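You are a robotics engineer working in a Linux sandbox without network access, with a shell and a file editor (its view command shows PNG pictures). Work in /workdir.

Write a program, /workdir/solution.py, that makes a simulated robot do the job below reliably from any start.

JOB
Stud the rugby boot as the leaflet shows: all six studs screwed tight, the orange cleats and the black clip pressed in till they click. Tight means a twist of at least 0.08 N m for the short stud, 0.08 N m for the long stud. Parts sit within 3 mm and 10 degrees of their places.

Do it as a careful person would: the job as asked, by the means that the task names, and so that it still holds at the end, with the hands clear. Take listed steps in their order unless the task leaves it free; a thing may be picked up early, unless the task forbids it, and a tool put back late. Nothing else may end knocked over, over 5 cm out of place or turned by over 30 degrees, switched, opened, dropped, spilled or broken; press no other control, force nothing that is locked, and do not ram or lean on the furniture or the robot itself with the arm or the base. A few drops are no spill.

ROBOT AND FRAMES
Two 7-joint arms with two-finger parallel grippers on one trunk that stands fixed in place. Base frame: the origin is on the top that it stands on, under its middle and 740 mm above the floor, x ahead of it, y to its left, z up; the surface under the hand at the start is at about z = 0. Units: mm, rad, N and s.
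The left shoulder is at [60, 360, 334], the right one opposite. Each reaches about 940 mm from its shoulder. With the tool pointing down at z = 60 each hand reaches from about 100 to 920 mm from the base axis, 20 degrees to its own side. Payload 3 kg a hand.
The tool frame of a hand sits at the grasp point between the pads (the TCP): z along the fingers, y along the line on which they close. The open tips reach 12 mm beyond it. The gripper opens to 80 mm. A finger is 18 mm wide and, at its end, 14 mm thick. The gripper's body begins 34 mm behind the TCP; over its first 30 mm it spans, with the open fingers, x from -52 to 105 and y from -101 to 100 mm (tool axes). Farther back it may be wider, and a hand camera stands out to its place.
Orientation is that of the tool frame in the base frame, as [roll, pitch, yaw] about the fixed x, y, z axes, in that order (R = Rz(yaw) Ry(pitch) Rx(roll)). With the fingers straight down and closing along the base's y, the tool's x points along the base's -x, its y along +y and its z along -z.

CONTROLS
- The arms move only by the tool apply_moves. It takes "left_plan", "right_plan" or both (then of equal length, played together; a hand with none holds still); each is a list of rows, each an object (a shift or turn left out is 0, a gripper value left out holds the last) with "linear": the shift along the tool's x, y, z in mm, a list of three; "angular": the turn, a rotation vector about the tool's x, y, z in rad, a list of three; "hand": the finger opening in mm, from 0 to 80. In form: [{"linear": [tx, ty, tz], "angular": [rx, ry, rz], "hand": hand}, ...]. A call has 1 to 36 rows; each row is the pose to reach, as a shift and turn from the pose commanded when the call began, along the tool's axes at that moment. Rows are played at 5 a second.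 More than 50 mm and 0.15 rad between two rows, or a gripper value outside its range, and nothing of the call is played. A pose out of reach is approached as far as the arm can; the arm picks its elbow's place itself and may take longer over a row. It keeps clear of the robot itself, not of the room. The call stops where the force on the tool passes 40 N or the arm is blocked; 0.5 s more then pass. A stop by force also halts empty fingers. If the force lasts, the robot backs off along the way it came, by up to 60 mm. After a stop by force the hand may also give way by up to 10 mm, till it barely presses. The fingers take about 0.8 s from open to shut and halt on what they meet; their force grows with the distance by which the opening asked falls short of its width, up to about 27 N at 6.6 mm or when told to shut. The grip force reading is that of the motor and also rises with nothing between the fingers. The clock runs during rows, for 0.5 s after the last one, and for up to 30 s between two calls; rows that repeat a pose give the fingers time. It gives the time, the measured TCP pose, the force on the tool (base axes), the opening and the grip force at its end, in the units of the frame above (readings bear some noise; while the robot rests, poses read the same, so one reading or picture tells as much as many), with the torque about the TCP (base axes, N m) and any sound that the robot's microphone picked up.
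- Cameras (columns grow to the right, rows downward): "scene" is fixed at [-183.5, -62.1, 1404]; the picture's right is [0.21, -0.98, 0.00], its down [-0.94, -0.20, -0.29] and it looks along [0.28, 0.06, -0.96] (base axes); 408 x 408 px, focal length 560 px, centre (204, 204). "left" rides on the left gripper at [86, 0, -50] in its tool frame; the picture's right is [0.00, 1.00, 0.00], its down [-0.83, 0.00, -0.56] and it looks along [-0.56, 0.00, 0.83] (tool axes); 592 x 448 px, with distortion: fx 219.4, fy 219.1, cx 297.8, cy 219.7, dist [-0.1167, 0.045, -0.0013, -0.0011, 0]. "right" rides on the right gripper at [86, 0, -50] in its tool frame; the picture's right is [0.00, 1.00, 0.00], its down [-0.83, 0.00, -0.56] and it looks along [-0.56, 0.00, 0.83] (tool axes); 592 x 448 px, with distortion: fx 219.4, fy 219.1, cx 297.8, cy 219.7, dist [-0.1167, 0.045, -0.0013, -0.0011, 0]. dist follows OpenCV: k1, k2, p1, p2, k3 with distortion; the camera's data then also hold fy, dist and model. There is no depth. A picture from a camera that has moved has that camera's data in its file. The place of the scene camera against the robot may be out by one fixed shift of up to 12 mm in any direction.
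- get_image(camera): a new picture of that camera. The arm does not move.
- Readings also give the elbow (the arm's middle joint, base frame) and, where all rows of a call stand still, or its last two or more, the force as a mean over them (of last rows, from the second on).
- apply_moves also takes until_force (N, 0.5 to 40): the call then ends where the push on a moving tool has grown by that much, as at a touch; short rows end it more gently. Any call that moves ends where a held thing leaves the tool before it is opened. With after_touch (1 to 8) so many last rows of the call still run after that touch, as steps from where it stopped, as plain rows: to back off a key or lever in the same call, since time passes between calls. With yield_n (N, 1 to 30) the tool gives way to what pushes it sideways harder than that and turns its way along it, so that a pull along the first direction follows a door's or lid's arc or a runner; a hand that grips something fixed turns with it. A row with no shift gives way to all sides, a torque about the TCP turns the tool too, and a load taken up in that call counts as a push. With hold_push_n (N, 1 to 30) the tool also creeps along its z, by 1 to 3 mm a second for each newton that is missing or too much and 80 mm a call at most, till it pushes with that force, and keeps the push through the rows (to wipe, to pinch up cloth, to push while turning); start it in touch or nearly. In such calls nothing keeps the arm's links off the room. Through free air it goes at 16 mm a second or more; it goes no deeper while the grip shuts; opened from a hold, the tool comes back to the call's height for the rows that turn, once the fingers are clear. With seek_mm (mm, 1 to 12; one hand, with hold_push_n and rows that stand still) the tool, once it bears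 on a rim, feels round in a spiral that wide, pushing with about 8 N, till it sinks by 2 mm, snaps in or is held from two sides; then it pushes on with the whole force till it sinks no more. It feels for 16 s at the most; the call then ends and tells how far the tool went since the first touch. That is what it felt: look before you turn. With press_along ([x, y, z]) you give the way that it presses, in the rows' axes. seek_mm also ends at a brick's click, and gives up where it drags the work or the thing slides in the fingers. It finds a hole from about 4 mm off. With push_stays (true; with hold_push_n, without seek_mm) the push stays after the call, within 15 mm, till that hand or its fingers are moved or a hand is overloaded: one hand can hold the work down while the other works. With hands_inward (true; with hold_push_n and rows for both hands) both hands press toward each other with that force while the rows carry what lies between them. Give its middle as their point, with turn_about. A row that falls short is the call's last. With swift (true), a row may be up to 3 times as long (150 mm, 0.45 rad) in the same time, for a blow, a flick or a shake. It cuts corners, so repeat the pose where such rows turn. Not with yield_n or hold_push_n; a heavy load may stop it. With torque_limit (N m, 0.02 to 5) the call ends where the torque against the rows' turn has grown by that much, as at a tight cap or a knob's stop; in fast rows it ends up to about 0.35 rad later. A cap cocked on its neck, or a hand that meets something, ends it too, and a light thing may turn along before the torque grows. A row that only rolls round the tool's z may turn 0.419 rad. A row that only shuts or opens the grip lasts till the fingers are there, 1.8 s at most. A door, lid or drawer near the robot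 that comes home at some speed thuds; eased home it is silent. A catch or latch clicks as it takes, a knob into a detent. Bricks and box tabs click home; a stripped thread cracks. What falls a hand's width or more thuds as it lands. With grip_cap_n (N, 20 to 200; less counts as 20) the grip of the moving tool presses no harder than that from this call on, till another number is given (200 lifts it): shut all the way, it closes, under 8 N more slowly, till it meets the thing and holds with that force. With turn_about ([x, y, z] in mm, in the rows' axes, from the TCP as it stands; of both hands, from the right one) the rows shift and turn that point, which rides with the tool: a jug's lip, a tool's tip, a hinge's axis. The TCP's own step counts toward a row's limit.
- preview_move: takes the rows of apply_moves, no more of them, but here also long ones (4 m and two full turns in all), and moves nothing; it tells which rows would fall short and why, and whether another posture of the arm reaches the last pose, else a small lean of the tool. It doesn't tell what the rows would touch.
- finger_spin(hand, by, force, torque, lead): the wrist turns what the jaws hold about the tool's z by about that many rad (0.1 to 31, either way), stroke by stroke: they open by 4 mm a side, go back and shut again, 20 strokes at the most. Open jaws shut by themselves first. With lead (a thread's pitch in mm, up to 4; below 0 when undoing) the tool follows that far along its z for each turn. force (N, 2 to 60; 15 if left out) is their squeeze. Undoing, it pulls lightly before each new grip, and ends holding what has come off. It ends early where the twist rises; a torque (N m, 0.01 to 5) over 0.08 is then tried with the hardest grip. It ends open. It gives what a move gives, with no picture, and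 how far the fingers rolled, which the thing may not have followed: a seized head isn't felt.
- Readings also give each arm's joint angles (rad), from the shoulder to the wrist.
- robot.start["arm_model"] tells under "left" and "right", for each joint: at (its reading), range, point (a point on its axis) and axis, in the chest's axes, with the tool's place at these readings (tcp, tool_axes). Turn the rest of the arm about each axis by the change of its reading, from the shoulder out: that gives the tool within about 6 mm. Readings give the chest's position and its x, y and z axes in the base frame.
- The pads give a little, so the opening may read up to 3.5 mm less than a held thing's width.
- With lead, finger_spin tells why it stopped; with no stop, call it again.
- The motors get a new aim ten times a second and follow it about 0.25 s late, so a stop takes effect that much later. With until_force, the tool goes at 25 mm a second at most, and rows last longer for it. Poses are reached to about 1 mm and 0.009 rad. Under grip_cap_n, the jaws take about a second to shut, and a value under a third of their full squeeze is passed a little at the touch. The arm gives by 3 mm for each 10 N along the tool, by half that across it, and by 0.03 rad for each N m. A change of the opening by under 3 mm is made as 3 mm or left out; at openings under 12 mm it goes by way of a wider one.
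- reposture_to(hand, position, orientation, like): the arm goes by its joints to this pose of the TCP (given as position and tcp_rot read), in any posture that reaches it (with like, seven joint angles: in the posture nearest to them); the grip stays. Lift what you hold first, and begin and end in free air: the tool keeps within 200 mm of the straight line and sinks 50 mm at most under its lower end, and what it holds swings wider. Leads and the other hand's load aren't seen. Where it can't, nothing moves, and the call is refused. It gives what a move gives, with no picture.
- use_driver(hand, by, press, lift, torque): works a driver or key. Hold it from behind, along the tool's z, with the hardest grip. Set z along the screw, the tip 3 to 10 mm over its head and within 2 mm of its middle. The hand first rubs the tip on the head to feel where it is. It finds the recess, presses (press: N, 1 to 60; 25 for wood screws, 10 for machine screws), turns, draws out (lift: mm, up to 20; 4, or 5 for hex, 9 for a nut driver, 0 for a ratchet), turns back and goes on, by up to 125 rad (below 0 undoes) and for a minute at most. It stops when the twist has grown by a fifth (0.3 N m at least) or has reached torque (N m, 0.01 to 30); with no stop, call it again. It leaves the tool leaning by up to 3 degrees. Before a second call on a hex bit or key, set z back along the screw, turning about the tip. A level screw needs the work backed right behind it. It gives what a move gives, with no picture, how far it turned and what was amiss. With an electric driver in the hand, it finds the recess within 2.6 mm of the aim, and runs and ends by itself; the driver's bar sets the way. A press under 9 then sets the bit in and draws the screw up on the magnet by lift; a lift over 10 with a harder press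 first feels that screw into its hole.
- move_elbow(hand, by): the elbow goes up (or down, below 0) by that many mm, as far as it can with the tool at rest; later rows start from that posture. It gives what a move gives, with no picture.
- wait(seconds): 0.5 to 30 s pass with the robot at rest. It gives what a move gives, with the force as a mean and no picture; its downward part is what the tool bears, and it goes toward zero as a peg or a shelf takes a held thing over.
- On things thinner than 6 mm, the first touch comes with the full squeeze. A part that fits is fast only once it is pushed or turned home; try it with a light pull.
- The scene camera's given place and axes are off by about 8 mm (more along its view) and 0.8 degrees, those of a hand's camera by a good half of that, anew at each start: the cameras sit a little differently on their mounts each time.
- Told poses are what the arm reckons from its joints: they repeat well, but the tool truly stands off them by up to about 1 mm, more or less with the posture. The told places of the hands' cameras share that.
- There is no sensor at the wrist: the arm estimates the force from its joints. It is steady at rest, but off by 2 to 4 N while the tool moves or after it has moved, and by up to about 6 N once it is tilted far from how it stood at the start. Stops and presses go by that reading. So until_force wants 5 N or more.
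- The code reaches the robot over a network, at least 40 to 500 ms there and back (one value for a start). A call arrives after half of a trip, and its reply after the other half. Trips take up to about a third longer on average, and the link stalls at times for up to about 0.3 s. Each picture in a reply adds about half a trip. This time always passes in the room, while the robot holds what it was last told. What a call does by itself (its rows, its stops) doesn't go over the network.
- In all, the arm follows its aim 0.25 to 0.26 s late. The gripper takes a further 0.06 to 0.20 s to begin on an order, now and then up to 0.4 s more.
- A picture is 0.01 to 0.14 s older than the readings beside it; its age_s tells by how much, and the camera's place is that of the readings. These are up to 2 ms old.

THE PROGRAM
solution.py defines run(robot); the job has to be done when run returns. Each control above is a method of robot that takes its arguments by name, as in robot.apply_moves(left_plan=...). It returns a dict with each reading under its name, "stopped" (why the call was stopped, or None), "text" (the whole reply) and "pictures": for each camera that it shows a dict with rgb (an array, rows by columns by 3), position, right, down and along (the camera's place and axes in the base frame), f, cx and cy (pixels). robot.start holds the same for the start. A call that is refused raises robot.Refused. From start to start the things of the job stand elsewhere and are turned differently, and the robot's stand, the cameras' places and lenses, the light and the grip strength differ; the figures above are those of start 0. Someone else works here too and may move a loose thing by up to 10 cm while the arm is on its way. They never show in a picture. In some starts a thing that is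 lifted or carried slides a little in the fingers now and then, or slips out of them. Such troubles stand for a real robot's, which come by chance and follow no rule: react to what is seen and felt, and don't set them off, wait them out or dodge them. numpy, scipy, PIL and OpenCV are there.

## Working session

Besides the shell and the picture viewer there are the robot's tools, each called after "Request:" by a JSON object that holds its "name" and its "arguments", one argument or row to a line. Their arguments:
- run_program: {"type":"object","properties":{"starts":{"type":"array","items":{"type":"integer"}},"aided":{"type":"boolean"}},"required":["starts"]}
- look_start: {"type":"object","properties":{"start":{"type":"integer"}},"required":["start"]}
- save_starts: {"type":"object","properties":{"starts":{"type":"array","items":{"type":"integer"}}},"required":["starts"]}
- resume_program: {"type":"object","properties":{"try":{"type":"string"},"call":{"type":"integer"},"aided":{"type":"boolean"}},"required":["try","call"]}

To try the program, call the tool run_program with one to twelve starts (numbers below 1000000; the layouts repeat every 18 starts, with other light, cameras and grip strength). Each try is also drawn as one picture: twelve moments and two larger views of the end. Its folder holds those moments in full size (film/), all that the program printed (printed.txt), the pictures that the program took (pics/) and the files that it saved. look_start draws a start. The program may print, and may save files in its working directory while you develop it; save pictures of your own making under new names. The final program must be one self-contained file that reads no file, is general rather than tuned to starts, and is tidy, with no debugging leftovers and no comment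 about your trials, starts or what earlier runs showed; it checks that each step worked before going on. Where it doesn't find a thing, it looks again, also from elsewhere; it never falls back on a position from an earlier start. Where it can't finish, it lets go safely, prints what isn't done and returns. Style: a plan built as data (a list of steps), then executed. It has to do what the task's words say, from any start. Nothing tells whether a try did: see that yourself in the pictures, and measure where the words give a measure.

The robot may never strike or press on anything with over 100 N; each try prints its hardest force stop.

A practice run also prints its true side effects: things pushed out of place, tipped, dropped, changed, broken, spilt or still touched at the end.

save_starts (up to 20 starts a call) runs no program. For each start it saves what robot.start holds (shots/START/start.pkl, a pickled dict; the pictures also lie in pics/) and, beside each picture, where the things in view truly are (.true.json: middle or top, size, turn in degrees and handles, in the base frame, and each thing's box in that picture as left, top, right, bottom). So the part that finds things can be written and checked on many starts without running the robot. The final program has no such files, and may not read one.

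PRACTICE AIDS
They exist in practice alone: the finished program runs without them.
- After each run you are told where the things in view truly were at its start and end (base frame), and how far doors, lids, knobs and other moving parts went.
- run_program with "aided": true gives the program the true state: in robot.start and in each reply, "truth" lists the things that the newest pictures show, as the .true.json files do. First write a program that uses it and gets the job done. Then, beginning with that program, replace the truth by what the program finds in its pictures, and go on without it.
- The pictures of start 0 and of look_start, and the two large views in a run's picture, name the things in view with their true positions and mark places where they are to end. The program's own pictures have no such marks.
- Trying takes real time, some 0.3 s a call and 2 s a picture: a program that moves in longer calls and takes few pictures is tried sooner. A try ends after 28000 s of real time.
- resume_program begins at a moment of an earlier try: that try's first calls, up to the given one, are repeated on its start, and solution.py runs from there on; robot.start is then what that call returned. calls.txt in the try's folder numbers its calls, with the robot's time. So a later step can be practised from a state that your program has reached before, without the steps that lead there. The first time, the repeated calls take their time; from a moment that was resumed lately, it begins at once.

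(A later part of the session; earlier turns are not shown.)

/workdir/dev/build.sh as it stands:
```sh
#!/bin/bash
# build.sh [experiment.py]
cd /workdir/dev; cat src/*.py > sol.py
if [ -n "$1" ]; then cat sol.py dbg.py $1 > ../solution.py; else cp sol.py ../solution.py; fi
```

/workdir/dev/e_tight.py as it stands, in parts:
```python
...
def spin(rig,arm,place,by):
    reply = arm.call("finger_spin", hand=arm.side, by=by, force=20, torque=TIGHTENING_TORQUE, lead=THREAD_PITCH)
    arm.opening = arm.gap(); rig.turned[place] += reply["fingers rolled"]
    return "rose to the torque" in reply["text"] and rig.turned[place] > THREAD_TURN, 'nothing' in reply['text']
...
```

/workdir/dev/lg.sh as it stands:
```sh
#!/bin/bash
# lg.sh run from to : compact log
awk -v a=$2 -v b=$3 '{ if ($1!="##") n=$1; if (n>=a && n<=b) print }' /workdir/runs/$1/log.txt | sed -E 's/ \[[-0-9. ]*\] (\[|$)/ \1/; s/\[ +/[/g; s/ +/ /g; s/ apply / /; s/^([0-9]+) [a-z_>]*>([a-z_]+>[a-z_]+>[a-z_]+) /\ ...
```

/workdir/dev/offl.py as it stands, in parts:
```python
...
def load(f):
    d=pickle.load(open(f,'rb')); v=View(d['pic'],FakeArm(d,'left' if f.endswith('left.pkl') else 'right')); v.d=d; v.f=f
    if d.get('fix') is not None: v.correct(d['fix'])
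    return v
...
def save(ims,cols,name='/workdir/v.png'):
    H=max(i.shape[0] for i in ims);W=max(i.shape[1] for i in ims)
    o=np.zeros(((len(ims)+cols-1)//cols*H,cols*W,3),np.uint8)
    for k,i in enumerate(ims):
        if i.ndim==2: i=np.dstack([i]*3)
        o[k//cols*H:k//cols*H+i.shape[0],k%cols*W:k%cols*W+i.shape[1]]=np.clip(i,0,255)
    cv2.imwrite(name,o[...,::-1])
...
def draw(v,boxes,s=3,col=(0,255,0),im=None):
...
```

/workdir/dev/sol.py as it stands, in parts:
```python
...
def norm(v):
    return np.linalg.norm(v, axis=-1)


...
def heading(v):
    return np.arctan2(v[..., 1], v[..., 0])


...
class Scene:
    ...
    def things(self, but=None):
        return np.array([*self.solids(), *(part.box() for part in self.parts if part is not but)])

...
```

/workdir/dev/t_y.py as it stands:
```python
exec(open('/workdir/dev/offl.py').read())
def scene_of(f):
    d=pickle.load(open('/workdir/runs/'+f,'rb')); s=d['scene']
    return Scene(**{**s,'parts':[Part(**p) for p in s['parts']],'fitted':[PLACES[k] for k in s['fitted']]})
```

```bash
cd /workdir/runs; python3 - <<'P'
import re,glob,numpy as np
for f in sorted(glob.glob('035_*/log.txt')):
    L=[l for l in open(f)]; prev=None
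    for i,l in enumerate(L):
        if l[0].isdigit():
            if ' repos ' in l and ' repos ' not in prev:
                p=np.array(re.search(r'p=\[([^]]*)\]',prev)[1].split(),float)
                side=re.search(r' (left|right) p=',l)[1]; ps=re.search(r' (left|right) p=',prev)[1]
                if ps!=side or np.linalg.norm(p-(430,474*(1 if side=='left' else -1),340))>30:
                    print(f[4:11]); j=i
                    while L[j][0]=='#' or ' repos ' in L[j]: j+=1
                    for m in [prev]+L[i:j]:
                        m=re.sub(r' +',' ',m).replace('[ ','['); m=re.sub(r' F=\[[^]]*\] t=\S+','',m); m=re.sub(r"\['head.*",'',m); print('   ',m.strip()[:190])
            prev=l
        elif 'refused' in l and ' repos ' not in prev: print(f[4:11],'DIRECT',re.sub(r' +',' ',prev)[:200],l)
P
```

```text
start58
    514 apply use>retire><genexpr>>reach left p=[372. 276.6 218.4] gap=34.5 [-0.19 -0.72 0.59 3.03 0.87 0.63 -1.02]
    515 repos inspect>go>use>retire left p=[420.8 327.2 284.5] gap=34.5 [-0.23 -0.61 0.27 2.79 0.41 0.86 -0.87]
    516 repos inspect>go>use>retire left p=[430.4 474.7 340.3] gap=34.5 [-0.28 -0.5 -0.02 2.55 -0.01 1.09 -0.75]
start59
    491 apply go>retire><genexpr>>reach left p=[370.3 316.9 217.5] gap=18.8 [-0.16 -0.62 0.21 3. 0.74 0.76 -1.77]
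    492 repos free_up>relocate>go>retire left p=[413.8 372.5 277.7] gap=18.8 [-0.23 -0.56 0.11 2.77 0.37 0.93 -1.26]
    493 repos free_up>relocate>go>retire left p=[430.7 474.7 340.3] gap=18.8 [-0.28 -0.5 -0.01 2.55 -0.01 1.1 -0.74]
start60
    432 apply go>retire><genexpr>>reach left p=[407.9 406.8 216.7] gap=14.4 [-0.29 -0.52 0.2 2.98 0.5 0.46 -0.88]
    433 repos free_up>relocate>go>retire left p=[430.6 474.7 340. ] gap=14.4 [-0.29 -0.5 -0.01 2.55 -0.01 1.1 -0.74]
start61
    580 apply inspect>go>grip>line left p=[239.6 -140.9 57.2] gap=79.6 [-1. -0.67 2.4 2.28 1.36 0.31 -0.83]
    581 repos fetch>inspect>go>retire left p=[531.7 55.1 253.3] gap=79.6 [-1.04 -0.42 1.66 2.36 0.71 0.45 -0.68]
    582 repos fetch>inspect>go>retire left p=[565.8 450.3 283. ] gap=79.6 [-1. -0.2 0.84 2.44 0.11 0.61 -0.56]
    583 repos fetch>inspect>go>retire left p=[500.3 470.3 317.5] gap=79.6 [-0.65 -0.36 0.42 2.5 0.06 0.85 -0.65]
    584 repos fetch>inspect>go>retire left p=[430.2 474.1 340.2] gap=79.6 [-0.28 -0.5 -0.01 2.55 -0.01 1.09 -0.74]
start62
    709 apply go>retire><genexpr>>reach left p=[189.1 -13.4 213.9] gap=18.7 [-0.88 0.58 2.09 2.73 -0.97 0.82 1.52]
    710 repos free_up>relocate>go>retire left p=[187.1 35.7 207.4] gap=18.7 [-0.52 0.57 1.78 2.48 -0.54 1.38 0.95]
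    711 repos free_up>relocate>go>retire left p=[136.9 70.8 273.6] gap=18.7 [-0.16 0.54 1.46 2.24 -0.1 1.94 0.37]
    712 repos free_up>relocate>go>retire left p=[116.8 56.2 397.5] gap=18.7 [0.2 0.56 1.14 1.99 0.32 2.51 -0.17]
    713 repos free_up>relocate>go>retire left p=[315.5 170. 265.6] gap=18.7 [-0.1 0.03 0.63 2.27 0.16 1.8 -0.46]
    714 repos free_up>relocate>go>retire left p=[430.3 474.6 339.7] gap=18.7 [-0.29 -0.5 -0.01 2.55 -0.01 1.09 -0.75]
start66 DIRECT 441 apply free_up>relocate>pick>line left p=[364.6 392.9 56.7] gap=16.6 F=[1.2 0.5 0.9] t=1075.9 [ 0.28 0.29 -0.64 3.03 -0.74 -0.49 0.17] 
 ## TROUBLE reposture_to was refused: it found no way there; nothing moved

start66
    441 apply free_up>relocate>pick>line left p=[364.6 392.9 56.7] gap=16.6 [0.28 0.29 -0.64 3.03 -0.74 -0.49 0.17]
    454 repos carry_out>let_go>go>retire left p=[383. 556.7 144.3] gap=16.6 [0.1 -0.13 -0.89 2.95 -0.73 -0.07 -0.07]
    455 repos carry_out>let_go>go>retire left p=[299.3 673.8 218.2] gap=16.6 [-0.18 -0.54 -0.97 2.89 -0.5 0.34 -0.48]
    456 repos carry_out>let_go>go>retire left p=[373.9 616.4 287.4] gap=16.6 [-0.24 -0.52 -0.49 2.72 -0.25 0.72 -0.61]
    457 repos carry_out>let_go>go>retire left p=[430.3 474.7 340. ] gap=16.6 [-0.28 -0.5 -0.02 2.55 -0.01 1.09 -0.74]
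start69
    887 apply go>retire><genexpr>>reach left p=[137.8 -137.1 115.4] gap=23.2 [0.81 0.3 0.58 2.39 -0.61 0.53 -1.44]
    888 repos free_up>relocate>go>retire left p=[541.2 103.6 768.1] gap=0.0 [0.45 -0.44 0.04 2.09 0.05 0.05 -1.58] ['heard: thud', 'stopped (left hand): the held thing left the tool; the command
    889 repos free_up>relocate>go>retire left p=[-98.1 737.9 985. ] gap=0.0 [-1.41 -0.63 -0.36 1.73 2.22 0.57 -2.07]
    890 repos free_up>relocate>go>retire left p=[411.6 556.8 832.1] gap=0.0 [-0.15 -0.84 -0.22 2.17 0.37 0.33 -1.25]
    891 repos free_up>relocate>go>retire left p=[429.7 474.1 339.4] gap=0.0 [-0.29 -0.5 -0.01 2.55 -0.01 1.09 -0.74]
start69
    926 apply go>retire><genexpr>>reach right p=[116.2 -84.3 114.8] gap=3.9 [0.67 -0.35 0.95 3.01 0.09 0.49 -1.08]
    927 repos free_up>relocate>go>retire right p=[143.3 57.4 375.2] gap=3.9 [0.81 -0.83 0.68 2.9 -0.07 0.17 -0.84]
    ## TROUBLE reposture_to was refused: it found no way there; nothing moved
start74 DIRECT 877 apply go>retire><genexpr>>reach left p=[260.6 -61.9 115.8] gap=23.5 F=[ 1.3 -0.7 -0.4] t=1581.3 [ 2.31 0.43 -1.19 2.66 -0.75 -0.1 1.5 ] 
 ## TROUBLE reposture_to was refused: it found no way there; nothing moved
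```

```bash
cd /workdir/dev; python3 - <<'P'
import re,glob
for f in sorted(glob.glob('../runs/035_*/log.txt')):
    out=''; ns=0; stop=0; spin=[]; last=None
    for l in open(f):
        if l.startswith('## STEP'):
            if last is not None and 'stud' in step: out+=f" |{ns}{'!'*stop} {'+'.join(spin)} y{last[5]*0.573:.1f} x{last[0]-first[0]:.0f},{last[1]-first[1]:.0f}"
            step=l; ns=0; stop=0; spin=[]
            if 'long stud 1' in l: first=last
        if l.startswith('## boot'):
            v=re.search(r'\[([^]]*)\] (\d+)',l)
            if int(v[2])>1: last=[float(x) for x in v[1].split()]
        if 'run_down>roll' in l and 'wind_back' not in l: ns+=1; stop+='stopped' in l
        if ' finge ' in l: spin.append(re.search(r'rolled: (\S+?)\'',l)[1][:4])
    print(f[12:19],out,f'END y{last[5]*0.573:.1f} x{last[0]-first[0]:.0f},{last[1]-first[1]:.0f}')
P
./lg.sh 035_start68 560 640 170 | grep -v "^##"
```

```text
start54  |9! 10.3 y-0.3 x-0,4 |7! 16.7 y-4.6 x-6,5 |9 8.01 y-5.0 x-6,6 |4! 18.5+6.78 y-6.0 x1,4 |9 9.35 y-3.8 x-3,3 |0  y-3.8 x-3,3 END y-3.8 x-3,3
start55  |9 8.02 y-1.7 x2,4 |7! 16.7 y-4.6 x-5,5 |8! 12.9 y-3.9 x-3,2 |3! 16.9+9.93 y-4.6 x-5,-2 |9 7.83 y-6.1 x-5,-1 |9 8.01 y-7.0 x7,-3 END y-2.7 x-0,-1
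start58  |4! 19.0+6.61 y-5.7 x-4,9 |9 8.01 y-5.0 x-5,7 |3! 16.9+9.94 y-6.5 x-3,6 |3! 17.2+9.94 y-4.6 x-3,4 |3! 17.4+9.93 y-5.0 x-4,5 |5! 19.5+3.66 y-4.4 x-2,4 END y-4.3 x-3,5
start59  |9 7.74 y0.3 x-1,-2 |1! 19.5+15.7 y0.1 x-2,-3 |9 7.83 y-0.7 x-1,-1 |2! 16.7+13.0 y-1.1 x-2,-2 |9 8.01 y-2.2 x-1,-2 |8! 13.4 y-1.3 x-3,-2 END y-1.1 x-3,-1
start60  |9 7.92 y0.1 x-2,-3 |9 7.85 y-3.4 x-8,-4 |9 8.01 y-5.2 x-8,-4 |9 8.01 y-4.0 x-7,-3 |9 7.83 y-4.8 x-7,-3 |9! 9.40 y-5.4 x-8,-2 END y-4.9 x-8,-2
start61  |9 7.76 y-2.1 x1,1 |9 8.20 y-4.5 x-5,-3 |9 7.85 y-6.1 x-4,-1 |9 7.67 y-5.1 x-5,-1 |9 7.85 y-4.4 x-3,-1 |9 7.83 y-4.5 x-5,-1 END y-3.3 x-2,-1
start62  |9 8.01 y0.5 x3,0 |9 7.74 y-0.4 x1,0 |5! 19.0+3.64 y-2.0 x2,1 |3! 17.1+10.6 y-6.2 x-5,2 |8! 11.8 y-3.3 x-2,1 |7! 14.2 y-4.8 x-4,-1 END y-4.7 x-4,-0
start63  |5! 19.3+3.64 y-3.1 x-2,9 |9 8.18 y-4.1 x-7,6 |9! 7.76 y-5.3 x-5,7 |7! 14.0 y-6.0 x-6,8 |4! 19.7+6.78 y-6.8 x-8,8 |2! 20.0+12.8 y-6.1 x-8,8 END y-6.6 x-8,9
start66  |7! 16.3 y-0.6 x-5,-2 |1! 19.1+15.7+0.38 y-3.6 x-10,-1 |1! 18.6+15.4 y-2.9 x-8,-2 |1! 19.1+16.2 y-6.9 x-14,-2 |5! 18.5+3.66 y-4.4 x-11,-4 |3! 19.1+9.94 y-4.5 x-12,-4 END y-4.0 x-12,-3
start68  |3! 18.6+9.75 y-0.4 x2,0 |9 8.02 y-1.8 x-1,0 |9! 8.01 y-2.8 x-0,0 |5! 17.2+3.64 y-6.4 x-6,1 |9 7.83 y-6.6 x-6,1 |9 7.83 y-6.7 x-6,0 END y-6.7 x-6,1
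start69  |9 8.11 y0.3 x2,1 |9 8.11 y-5.4 x-8,-1 |3! 17.9+10.6 y-6.1 x-8,1 |5! 18.8+4.38 y-4.7 x-6,-0 |2! 19.1+13.0 y-4.6 x-6,1 |3! 19.7+10.1 y-6.8 x-7,1 END y-5.0 x-8,1
start74  |9 7.76 y-0.1 x-2,-0 |9 7.76 y-1.8 x-5,-0 |4! 18.6+7.69 y-3.4 x-4,1 |9 7.83 y-4.0 x-4,0 |9 7.85 y-4.5 x-5,1 |9 8.01 y-4.9 x-6,0 END y-4.1 x-5,1
560 run_down>wind_back>roll L p=[368.4 -124.2 143. ] gap=25.9 F=[1. 1.5 0.3] t=1053.3 
561 screw_in>run_down>line L p=[368.2 -123.9 141.7] gap=25.9 F=[1.6 1.9 -0.3] t=1054.1 
562 run_down>grip>line L p=[368.3 -124.2 141.9] gap=14.7 F=[1.8 1. -0.9] t=1055.3 
563 screw_in>run_down>roll L p=[367.6 -124.6 141.7] gap=14.7 F=[3.7 -0.4 -0.5] t=1058.0 
564 wind_back>grip>line L p=[367.6 -124.5 141.7] gap=25.9 F=[2.6 1. -0.1] t=1059.0 
565 run_down>wind_back>roll L p=[367.9 -124.3 142.1] gap=25.9 F=[2.8 0. -1.7] t=1061.8 
566 screw_in>run_down>line L p=[368. -124.2 141.8] gap=25.9 F=[2.9 -0.1 -1.5] t=1062.6 
567 run_down>grip>line L p=[367.9 -124.4 141.8] gap=14.7 F=[2.6 -1.7 -1.2] t=1063.5 
568 screw_in>run_down>roll L p=[367.9 -124.7 141.5] gap=14.7 F=[1.7 -1.1 0.1] t=1066.3 
569 wind_back>grip>line L p=[367.9 -124.7 141.5] gap=25.9 F=[1.9 0.2 -0.6] t=1067.3 
570 run_down>wind_back>roll L p=[368. -124.4 142. ] gap=25.9 F=[0.5 1.6 0. ] t=1070.1 
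571 screw_in>run_down>line L p=[367.9 -124.1 141. ] gap=25.9 F=[0.8 1.8 0.2] t=1070.8 
572 run_down>grip>line L p=[368.1 -124.4 141.7] gap=14.7 F=[0.6 -0.3 0.6] t=1071.8 
573 screw_in>run_down>roll L p=[367.9 -124.5 141.4] gap=14.7 F=[1.8 -0.8 0.5] t=1074.6 
574 wind_back>grip>line L p=[368. -124.4 141.3] gap=25.9 F=[2.1 0.6 0.2] t=1075.7 
575 run_down>wind_back>roll L p=[367.7 -124. 141.3] gap=25.9 F=[1.5 1.9 0.3] t=1078.5 
576 screw_in>run_down>line L p=[367.9 -123.9 141.2] gap=25.9 F=[1.8 2.3 0.8] t=1079.3 
577 run_down>grip>line L p=[367.9 -124.1 141.2] gap=14.7 F=[1.3 1. 0.5] t=1080.2 
578 screw_in>run_down>roll L p=[368.3 -124.5 141.2] gap=14.7 F=[1.5 -4.6 -1. ] t=1083.0 
579 wind_back>grip>line L p=[368.4 -124.9 140.9] gap=25.9 F=[2.4 1.1 -1.1] t=1084.8 
580 run_down>wind_back>roll L p=[367.4 -124.3 141.6] gap=25.9 F=[1.5 1. 0.1] t=1087.6 
581 screw_in>run_down>line L p=[367.7 -123.9 140.2] gap=25.9 F=[1.5 0.5 0.7] t=1088.4 
582 run_down>grip>line L p=[367.7 -123.9 140.3] gap=14.7 F=[1.6 0.5 0.7] t=1089.4 
583 screw_in>run_down>roll L p=[367.9 -124.8 140.7] gap=14.7 F=[2.5 -2.7 0.1] t=1092.1 
584 wind_back>grip>line L p=[368.2 -125.1 140. ] gap=25.9 F=[2.9 1. -0.1] t=1094.0 
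585 run_down>wind_back>roll L p=[368. -124.3 141. ] gap=25.9 F=[3. 0.3 -0.4] t=1096.7 
586 screw_in>run_down>line L p=[368.1 -124.1 140.7] gap=25.9 F=[2.8 0. -0.5] t=1097.5 
587 run_down>grip>line L p=[368.1 -124.3 140.6] gap=14.7 F=[2.8 -1.2 -0.4] t=1098.7 
588 screw_in>run_down>roll L p=[368.1 -124.9 140.1] gap=14.7 F=[1.9 -1.8 -0.6] t=1101.8 
589 wind_back>grip>line L p=[367.2 -124.3 140.1] gap=25.9 F=[3. 0.9 -0.6] t=1102.8 
590 run_down>wind_back>roll L p=[367.6 -124.1 140.4] gap=25.9 F=[1.7 1.3 -0.9] t=1105.6 
591 screw_in>run_down>line L p=[367.8 -124. 140.2] gap=25.9 F=[1.9 1.4 -0.9] t=1106.4 
592 run_down>grip>line L p=[367.7 -124.2 140.2] gap=14.7 F=[2.1 0.5 -0.9] t=1107.5 
593 screw_in>run_down>roll L p=[367.8 -124.6 140.2] gap=14.7 F=[2.5 -2.7 0.2] t=1110.3 
594 wind_back>grip>line L p=[368. -124.5 140.1] gap=25.9 F=[1.8 0.9 -0.4] t=1111.3 
595 run_down>wind_back>roll L p=[367.4 -124.5 139.5] gap=25.9 F=[2.3 0.1 0.6] t=1114.1 
596 screw_in>run_down>line L p=[367.8 -124.3 139.4] gap=25.9 F=[1.8 0.4 0.2] t=1114.9 
597 run_down>grip>line L p=[367.7 -124.4 139.4] gap=14.7 F=[1.5 -0.4 -0.2] t=1116.0 
598 screw_in>run_down>roll L p=[367.6 -124.8 139.1] gap=14.7 F=[2.6 -0.9 0.6] t=1118.8 
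599 wind_back>grip>line L p=[367.8 -124.5 139.7] gap=25.9 F=[2.4 0.4 -1.9] t=1119.8 
600 run_down>wind_back>roll L p=[367.6 -124. 139.7] gap=25.9 F=[0.8 0. 1.2] t=1122.6 
601 finge carry_out>carry_out>screw_in>tighten L p=[367.4 -124.7 139.1] gap=25.0 F=[1. 0.1 -0.5] t=1158.3 ['fingers rolled: 7.837', 'strokes: 5', 'stopped: the twist at t
602 screw_in>leave>line L p=[367.4 -124.7 139.1] gap=25.0 F=[1. 0.1 -0.6] t=1159.0 
603 screw_in>leave>line L p=[367.4 -124.5 189.3] gap=25.0 F=[1. 0.2 -1.8] t=1160.4 
605 measure_boot>travel>reach L p=[362.5 -168.9 195. ] gap=25.0 F=[1.9 3.1 0. ] t=1161.5 
606 measure_boot>look>line L p=[362.7 -168.6 195.1] gap=25.0 F=[1.9 3.1 0.1] t=1162.3 
609 use>retire>reach L p=[430.7 475. 339.1] gap=25.0 F=[1.5 0.6 -0.7] t=1167.8 
610 go>grip>line R p=[427.6 -474.9 340.7] gap=79.4 F=[0.4 -0.5 1.1] t=1169.2 
612 inspect>go>reach R p=[425.8 -55. 249.7] gap=79.4 F=[-0.3 0.3 0.8] t=1173.9 
613 inspect>go>reach R p=[230.4 137.8 86.5] gap=79.4 F=[-0.4 -0.6 1.1] t=1177.5 
614 inspect>look>line R p=[230.7 137.4 86.7] gap=79.4 F=[-0.5 -0.6 0.9] t=1178.2 
616 go>grip>line R p=[230.7 137.4 86.7] gap=13.1 F=[-0.5 -0.6 1.1] t=1181.3 
618 fetch>go>reach R p=[239.7 199.9 56. ] gap=13.1 F=[-0.9 -1.1 2.1] t=1186.1 
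619 fetch>go>reach R p=[239.9 203.2 54.3] gap=13.1 F=[-0.5 -0.3 0.5] t=1186.8 
620 confirm>look>line R p=[239.9 203.1 54.3] gap=13.1 F=[-1. -0.6 0.4] t=1187.6 
622 fetch>pick>line R p=[239. 202.9 34.5] gap=13.1 F=[0.5 0.1 1.8] t=1188.9 
623 pick>settle>line R p=[240. 203.2 17.5] gap=13.1 F=[0.4 0.5 1.4] t=1190.1 
624 pick>settle>line R p=[237.5 203.2 17.7] gap=13.1 F=[0.9 1.1 0.9] t=1190.9 
625 pick>settle>line R p=[236.9 201.6 17.3] gap=13.1 F=[0.2 0.3 1. ] t=1191.7 
626 pick>settle>line R p=[239.7 203.6 18.2] gap=13.1 F=[0.4 -0.4 0.7] t=1192.5 
627 fetch>pick>line R p=[239.3 203.4 15.7] gap=13.1 F=[0.2 -0.2 0.8] t=1193.4 
628 fetch>pick>line R p=[237.3 209.3 15.6] gap=13.1 F=[-0.3 -0.9 1.3] t=1194.6 
629 pick>grip>line R p=[237.3 209.2 15.4] gap=3.2 F=[-0.1 -0.8 1.6] t=1195.6 
630 fetch>pick>line R p=[237.2 208.8 55.4] gap=3.2 F=[0.4 -0.9 0.7] t=1197.0 
632 hand_over>travel>reach R p=[390.8 1.8 251.7] gap=3.2 F=[0.1 0.7 1.6] t=1200.3 
633 hand_over>settle>line R p=[390.5 2.3 251.5] gap=3.2 F=[0. 1. 1.4] t=1201.1 
634 hand_over>settle>line R p=[390.8 -0.3 250. ] gap=3.2 F=[0.5 1.5 1.6] t=1201.9 
635 hand_over>settle>line R p=[389.4 0.1 249.6] gap=3.2 F=[0.7 0.3 1.5] t=1202.9 
636 hand_over>settle>line R p=[390.3 -0.2 249.7] gap=3.2 F=[0.9 1.4 2.1] t=1203.6 
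638 hand_over>travel>reach L p=[410.4 55.8 291.2] gap=25.0 F=[1.5 1.8 -0.2] t=1206.8 
639 fetch>hand_over>line L p=[401.2 35.3 271.6] gap=25.0 F=[0.6 0.8 0.5] t=1207.5 
640 hand_over>settle>line L p=[394.6 20.9 259.2] gap=25.0 F=[1.6 1.4 1. ] t=1208.9 
```

```bash
cd /workdir/runs; for r in 035_*; do grep -B2 -A1 "stopped" $r/log.txt | grep -B2 -A1 -E "passed|40 N|blocked|force on the tool (was|rose|passed)|left the tool" | sed -E 's/ +/ /g; s/carry_out>//g; s/\[ /[/g; s/ apply / /' | cut -c1-300 | sed "s/^/${r:9} /"; done | head -40; cat 035_*/log.txt | grep -o "'stopped[^']*'" | sed -E 's/[0-9.]+/#/g' | sort | uniq -c; cat 035_*/printed.txt | grep -v "@" | sort | uniq -c
```

```text
55 956 relocate>pick>settle>line right p=[373.7 -218.6 20.7] gap=67.0 F=[1.4 -0.6 0.9] t=1781.8 [0.2 0.33 0.12 2.64 0.84 0.56 -2.81] 
55 957 free_up>relocate>pick>line right p=[372.8 -218.2 17.2] gap=67.0 F=[0.9 -0.1 0.8] t=1783.1 [0.19 0.34 0.13 2.64 0.85 0.55 -2.82] 
55 958 relocate>pick>grip>line right p=[364.1 -227.3 16.9] gap=27.6 F=[0.8 0.1 -0.4] t=1784.4 [0.19 0.33 0.12 2.66 0.83 0.56 -2.82] ['stopped in row 1 (right hand): the force on the tool passed its limit at 47 N (the readings are from']
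55 959 free_up>relocate>pick>line right p=[373.4 -237.4 54.4] gap=27.6 F=[0.5 0.4 -1. ] t=1785.9 [0.18 0.2 0.07 2.69 0.72 0.65 -2.73] 
60 1182 fetch>pick>grip>line left p=[162.5 -139.9 15.8] gap=12.5 F=[0. 0. 2.3] t=1982.8 [1.39 0.53 0. 2.33 0.28 0.24 1.88] ['head pan, tilt: [-0.058, 1.098]']
60 1183 insert>fetch>pick>line left p=[162. -139.5 55.1] gap=12.5 F=[-0.1 1.2 1.8] t=1984.3 [1.47 0.42 -0.08 2.37 0.32 0.33 1.86] ['head pan, tilt: [-0.058, 1.098]']
60 1185 fetch>hand_over>travel>reach left p=[230.3 -111.9 212.7] gap=0.0 F=[0.9 0.7 2. ] t=1986.9 [1.38 0.01 -0.2 2.43 0.45 0.64 1.06] ['head pan, tilt: [-0.058, 1.098]', 'heard: thud', 'stopped in row 9 (left hand): the held thing left the tool; the commanded pose is now the measured o']
60 ## TROUBLE the left hand stopped 199 mm short on its way (stopped in row 9 (left hand): the held thing left the tool; the commanded pose is now the measured one)
60 1186 sweep>look_from>grip>line left p=[230.7 -111.9 212.7] gap=79.6 F=[0.3 0.8 2.9] t=1988.3 [1.38 0.01 -0.2 2.43 0.45 0.64 1.06] ['head pan, tilt: [-0.058, 1.098]']
69 ## preview 885 left [137.61 -137.42 215.94] left hand would fall short: row 4 (row 4: the arm would meet the other arm; short by 21.0 mm and 0.0 rad; no clear posture reaches the last pose from here; it does with the tool turned by [-0.209, -0.14, -0.017] rad about the base axes)
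69 887 go>retire><genexpr>>reach left p=[137.8 -137.1 115.4] gap=23.2 F=[2.2 -1.5 -1.1] t=1873.2 [0.81 0.3 0.58 2.39 -0.61 0.53 -1.44] 
69 888 repos free_up>relocate>go>retire left p=[541.2 103.6 768.1] gap=0.0 F=[3.4 -3.4 -1.2] t=1876.5 [0.45 -0.44 0.04 2.09 0.05 0.05 -1.58] ['heard: thud', 'stopped (left hand): the held thing left the tool; the commanded pose is now the measured one']
69 889 repos free_up>relocate>go>retire left p=[-98.1 737.9 985. ] gap=0.0 F=[2.4 -4.3 -1.7] t=1881.2 [-1.41 -0.63 -0.36 1.73 2.22 0.57 -2.07] 
      1 'stopped (left hand): the held thing left the tool; the commanded pose is now the measured one'
      2 'stopped in row # (left hand): the force on the tool changed by as much as was asked; the commanded '
      7 'stopped in row # (left hand): the force on the tool changed by as much as was asked; the commanded p'
      1 'stopped in row # (left hand): the held thing left the tool; the commanded pose is now the measured o'
      9 'stopped in row # (left hand): the torque grew by the amount asked; the commanded pose is now the me'
     17 'stopped in row # (left hand): the torque grew by the amount asked; the commanded pose is now the mea'
      1 'stopped in row # (right hand): the force on the tool changed by as much as was asked; the commanded '
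      2 'stopped in row # (right hand): the force on the tool changed by as much as was asked; the commanded'
      1 'stopped in row # (right hand): the force on the tool passed its limit at # N (the readings are from'
      2 'stopped in row # (right hand): the torque grew by the amount asked; the commanded pose is now the m'
     10 'stopped in row # (right hand): the torque grew by the amount asked; the commanded pose is now the me'
     71 'stopped: the twist at the wrist rose to the torque asked for'
      1 Not done: press in cleat 4; press in clip 1
      1 Not done: screw in short stud 4; press in cleat 1; press in cleat 2; press in cleat 3; press in cleat 4; press in clip 1
     10 The boot is studded.
      2 press in cleat 1: reposture_to was refused: it found no way there; nothing moved
      1 press in cleat 1: the left hand is empty
      1 press in cleat 2: the left hand is empty
     10 press in cleat 4: no loose cleat shows on the table
      1 press in cleat 4: the left hand stopped 199 mm short on its way (stopped in row 9 (left hand): the held thing left the tool; the commanded pose is now the measured one)
      1 screw in short stud 2: the right hand is empty
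      1 screw in short stud 3: reposture_to was refused: it found no way there; nothing moved
     10 screw in short stud 4: no hand has room to grip the short stud at [185. -91.]
```

```bash
cd /workdir/dev; ./lg.sh 035_start55 945 985 200 | cut -c1-260; ./build.sh; cat > t_55.py <<'P'
exec(open('/workdir/dev/t_y.py').read())
import glob
fs=sorted(glob.glob('/workdir/runs/035_start55/state_*.state')); print([f[-10:-6] for f in fs])
f=[f for f in fs if int(f[-10:-6])<950][-1]
S=scene_of(f[14:]); print(S.boot,S.jig,[(p.kind,p.xy.round(),round(np.degrees(p.yaw))) for p in S.parts]); print([(b[3],b[4],np.degrees(heading(b[:3,0]))) for b in S.flats]); print(S.leaflet)
V=[load(f) for f in sorted(glob.glob('/workdir/runs/035_start55/09[4-7]*.pkl'))]; print([v.f[-24:] for v in V])
save([draw(v,S.things(),1) for v in V[:4]],2)
P
python3 t_55.py
```

```text
946 go>grip>line R p=[469.8 -200.4 111.6] gap=67.0 F=[0.3 0.4 0.8] t=1768.7 
948 relocate>go>reach R p=[384.1 -229.3 104.4] gap=67.0 F=[0.3 -0.2 0.9] t=1773.7 
949 relocate>go>reach R p=[384.8 -229.4 54.8] gap=67.0 F=[1.7 -0.2 0.5] t=1774.8 
950 confirm>look>line R p=[384.8 -229.3 55.1] gap=67.0 F=[1.8 -0.1 0.4] t=1776.3 
## match 1 cleat lying [381.1 -200.1] y-122 f0 s2.59 l2.59 true lying d[-1.9 0.9] dy1
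952 relocate>pick>line R p=[378.3 -223.3 35.6] gap=67.0 F=[1.6 -0.3 1.2] t=1777.8 
953 pick>settle>line R p=[374.6 -219.2 20.5] gap=67.0 F=[1.6 -0.4 1.6] t=1779.1 
954 pick>settle>line R p=[374.5 -219.3 20.5] gap=67.0 F=[1.7 -0.5 1.2] t=1780.1 
955 pick>settle>line R p=[375.1 -218.3 20.3] gap=67.0 F=[1.5 -0.5 1.2] t=1781.0 
956 pick>settle>line R p=[373.7 -218.6 20.7] gap=67.0 F=[1.4 -0.6 0.9] t=1781.8 
957 relocate>pick>line R p=[372.8 -218.2 17.2] gap=67.0 F=[0.9 -0.1 0.8] t=1783.1 
958 pick>grip>line R p=[364.1 -227.3 16.9] gap=27.6 F=[0.8 0.1 -0.4] t=1784.4 ['stopped in row 1 (right hand): the force on the tool passed its limit at 47 N (the readings are from']
959 relocate>pick>line R p=[373.4 -237.4 54.4] gap=27.6 F=[0.5 0.4 -1. ] t=1785.9 
961 relocate>go>reach R p=[255.2 40.5 200.8] gap=27.6 F=[1.5 0.6 -0.9] t=1790.9 
962 relocate>go>reach R p=[193.4 84.9 59.3] gap=27.6 F=[1.1 0.6 0. ] t=1793.2 
963 relocate>set_down>line R p=[193.5 85.2 32.3] gap=27.6 F=[0.9 0.7 -0.1] t=1794.2 
964 relocate>set_down>line R p=[193.7 85. 19.6] gap=27.6 F=[1.5 0.5 -0.1] t=1796.1 
965 set_down>grip>line R p=[193.7 85. 19.6] gap=40.6 F=[1.6 0.4 -0.1] t=1797.1 
966 relocate>set_down>line R p=[193.5 84.7 60.3] gap=40.6 F=[1.2 0.1 -2.8] t=1798.4 
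967 go>grip>line R p=[193.5 85. 60.3] gap=79.7 F=[1. 0.1 -2.9] t=1799.9 
969 inspect>go>reach R p=[205.3 137.6 81.2] gap=79.7 F=[0.9 0.2 -1.2] t=1804.9 
970 inspect>go>reach R p=[209.3 156.3 87.9] gap=79.7 F=[0.9 -0.1 -1.7] t=1806.9 
971 inspect>look>line R p=[209.3 155.6 87.8] gap=79.7 F=[0.6 0.2 -1.8] t=1807.8 
## match 1 cleat upright [155.3 55.9] y135 f0 s-0.96 l0.04 true lying d[-54.7 239.9] dy-8
974 use>retire>reach R p=[428.7 -475.7 339.4] gap=79.7 F=[1.8 1.4 -1.4] t=1815.4 
975 repos inspect>go>use>retire R p=[430.1 -474.3 340. ] gap=79.7 F=[1.9 0.8 0.3] t=1818.0 
976 go>grip>line L p=[431.6 474.6 338.6] gap=80.0 F=[-1.2 1.1 -0.7] t=1819.2 
978 inspect>go>reach L p=[509.5 -106.6 240.9] gap=80.0 F=[-0.3 1.9 -0.5] t=1824.2 
979 inspect>go>reach L p=[279.4 -361.7 123.4] gap=80.0 F=[-1.3 2.1 0.2] t=1826.9 
980 go>reach>line L p=[279.9 -361. 122.4] gap=80.0 F=[-0.9 0.9 0. ] t=1828.2 
981 inspect>look>line L p=[279.9 -361. 122.4] gap=80.0 F=[-0.9 0.9 0. ] t=1829.0 
## match 1 cleat lying [196. -440.4] y-115 f0 s2.69 l0.57 true lying d[1. 0.6] dy-2
984 use>retire>reach L p=[562.1 229.6 289.1] gap=80.0 F=[0.1 2.1 -0.5] t=1841.9 
985 use>retire>reach L p=[432. 474.4 338.5] gap=80.0 F=[-0.9 1.2 -0.3] t=1844.6 
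['0000', '0065', '0197', '0327', '0466', '0580', '0711', '0852', '0940', '1063', '1158', '1279', '1407']
[ 304.16 -103.54  123.05    0.04    0.02   -4.56] [306.92 -99.44 122.72   0.1   -0.11   0.23] [('cleat', array([ 383., -200.]), -129), ('cleat', array([ 198., -439.]), -117), ('cleat', array([ 211., -184.]), 147), ('clip', array([411., -39.]), 172)]
[(array([304.81, 146.25,   8.  ]), array([43.53, 66.95,  8.  ]), np.float64(83.41805267333984)), (array([ 316.46, -342.44,    8.  ]), array([44., 67.,  8.]), np.float64(90.0)), (array([ 494.46, -527.44,    2.  ]), array([ 63., 133.,   2.]), np.float64(0.0))]
(array([468.27, -99.44,   0.  ]), array([[ 1.,  0.,  0.],
       [-0.,  1.,  0.],
       [ 0.,  0.,  1.]]))
['0_measure_boot_right.pkl', '5/0945_inspect_right.pkl', '5/0951_confirm_right.pkl', '5/0972_inspect_right.pkl']
```

```bash
cd /workdir/runs; grep -H -B1 -E "left the tool|TROUBLE the (left|right) hand is empty" 02[3-9]_*/log.txt 03[0-5]_*/log.txt | grep -v "^--" | sed -E 's/ +/ /g; s/carry_out>//g; s/\[ /[/g; s/ apply / /; s/ F=\[[^]]*\] t=[0-9.]+ \[[^]]*\]//; s/.log.txt//; s/head pan[^]]*\]//' | cut -c1-170 | head -70
```

```text
023_start22-82 free_up>relocate>pick>line left p=[474.3 -214.1 55. ] gap=22.8 
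023_start22:84 relocate>go>retire>reach left p=[574.6 201.2 274.2] gap=0.0 ['heard: thud', 'stopped in row 16 (left hand): the held thing left the tool; the commanded pos
023_start22:## TROUBLE the left hand stopped 316 mm short on its way (stopped in row 16 (left hand): the held thing left the tool; the commanded pose is now the measured 
023_start22-124 fetch>pick>grip>line left p=[177.6 -133.5 15.8] gap=11.9 
023_start22:125 insert>fetch>pick>line left p=[178.2 -133.4 55.8] gap=0.0 ['stopped in row 4 (left hand): the held thing left the tool; the commanded pose is now the meas
023_start22-## preview 229 left [145.61 -91.52 17.09] left hand would fall short: row 27, 28, 29, 30, 31, 32, 33, 34, 35, 36 (row 27: the arm would meet the robot's body;
023_start22:231 relocate>go>retire>reach left p=[520.7 41.6 215.7] gap=0.0 ['heard: thud', 'stopped in row 6 (left hand): the held thing left the tool; the commanded pose
023_start22:## TROUBLE the left hand stopped 459 mm short on its way (stopped in row 6 (left hand): the held thing left the tool; the commanded pose is now the measured o
023_start27-204 free_up>relocate>pick>line left p=[406.4 -50.3 55.6] gap=20.7 
023_start27:206 free_up>relocate>go>reach left p=[376.5 -349.5 60. ] gap=0.0 ['stopped in row 12 (left hand): the held thing left the tool; the commanded pose is now the 
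023_start27:## TROUBLE the left hand stopped 2 mm short on its way (stopped in row 12 (left hand): the held thing left the tool; the commanded pose is now the measured on
023_start34-82 relocate>pick>grip>line left p=[470.7 -78.6 15.5] gap=18.6 
023_start34:83 free_up>relocate>pick>line left p=[470.5 -78.9 54.7] gap=0.0 ['stopped in row 4 (left hand): the held thing left the tool; the commanded pose is now the me
032_start37-406 free_up>relocate>pick>line right p=[432.9 -187.3 55.3] gap=16.6 
032_start37:408 free_up>relocate>go>reach right p=[419.4 99.9 56.4] gap=0.0 ['stopped in row 8 (right hand): the held thing left the tool; the commanded pose is now the m
032_start37:## TROUBLE the right hand stopped 2 mm short on its way (stopped in row 8 (right hand): the held thing left the tool; the commanded pose is now the measured o
032_start37-## preview 844 right [421.49 -324.73 15.48] right hand would fall short: row 36 (row 36: joint 3, 7 at its end (1 is at the shoulder); short by 6.0 mm and 0.0
032_start37:846 free_up>relocate>go>reach right p=[354.7 -411. 115.5] gap=0.0 ['stopped in row 18 (right hand): the held thing left the tool; the commanded pose is now th
032_start37:## TROUBLE the right hand stopped 125 mm short on its way (stopped in row 18 (right hand): the held thing left the tool; the commanded pose is now the measure
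032_start37-1205 fetch>hand_over>grip>line left p=[430.5 474.4 340. ] gap=22.8 
032_start37:1207 fetch>hand_over>travel>reach right p=[329.6 19.8 279.3] gap=0.0 ['heard: thud', 'stopped in row 9 (right hand): the held thing left the tool; the command
032_start37:## TROUBLE the right hand stopped 29 mm short on its way (stopped in row 9 (right hand): the held thing left the tool; the commanded pose is now the measured 
032_start43-872 fetch>pick>grip>line left p=[393.5 -204.7 15.2] gap=12.7 
032_start43:873 insert>fetch>pick>line left p=[393.7 -204.6 55.1] gap=0.0 ['stopped in row 4 (left hand): the held thing left the tool; the commanded pose is now the meas
032_start51-266 free_up>relocate>pick>line left p=[183.1 22.1 17.5] gap=64.4 ['', 'hardest press of base, trunk or arm so far: 72 N']
032_start51:267 relocate>pick>grip>line left p=[180.8 21.3 23.1] gap=0.0 ['', 'hardest press of base, trunk or arm so far: 72 N', 'stopped in row 1 (left hand): the held 
033_start2-323 relocate>pick>grip>line right p=[264. -61.7 17.5] gap=0.0 
033_start2:## TROUBLE the right hand is empty
033_start4-354 free_up>relocate>pick>line left p=[463.2 -37.1 52.5] gap=22.9 
033_start4:356 free_up>relocate>go>reach left p=[383.7 -43.5 199.7] gap=0.0 ['heard: thud', 'stopped in row 6 (left hand): the held thing left the tool; the commanded pos
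033_start4:## TROUBLE the left hand stopped 274 mm short on its way (stopped in row 6 (left hand): the held thing left the tool; the commanded pose is now the measured on
035_start60-1183 insert>fetch>pick>line left p=[162. -139.5 55.1] gap=12.5 ['']
035_start60:1185 fetch>hand_over>travel>reach left p=[230.3 -111.9 212.7] gap=0.0 ['', 'heard: thud', 'stopped in row 9 (left hand): the held thing left the tool; the com
035_start60:## TROUBLE the left hand stopped 199 mm short on its way (stopped in row 9 (left hand): the held thing left the tool; the commanded pose is now the measured o
035_start62-575 relocate>pick>grip>line right p=[150.4 236. 17.5] gap=0.0 
035_start62:## TROUBLE the right hand is empty
035_start66-837 relocate>pick>grip>line left p=[273.4 13.3 18.3] gap=0.0 
035_start66:## TROUBLE the left hand is empty
035_start69-887 go>retire><genexpr>>reach left p=[137.8 -137.1 115.4] gap=23.2 
035_start69:888 repos free_up>relocate>go>retire left p=[541.2 103.6 768.1] gap=0.0 ['heard: thud', 'stopped (left hand): the held thing left the tool; the commanded pose
035_start69-894 free_up>relocate>go>reach left p=[378.3 -200. 57.9] gap=0.0 
035_start69:## TROUBLE the left hand is empty
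```

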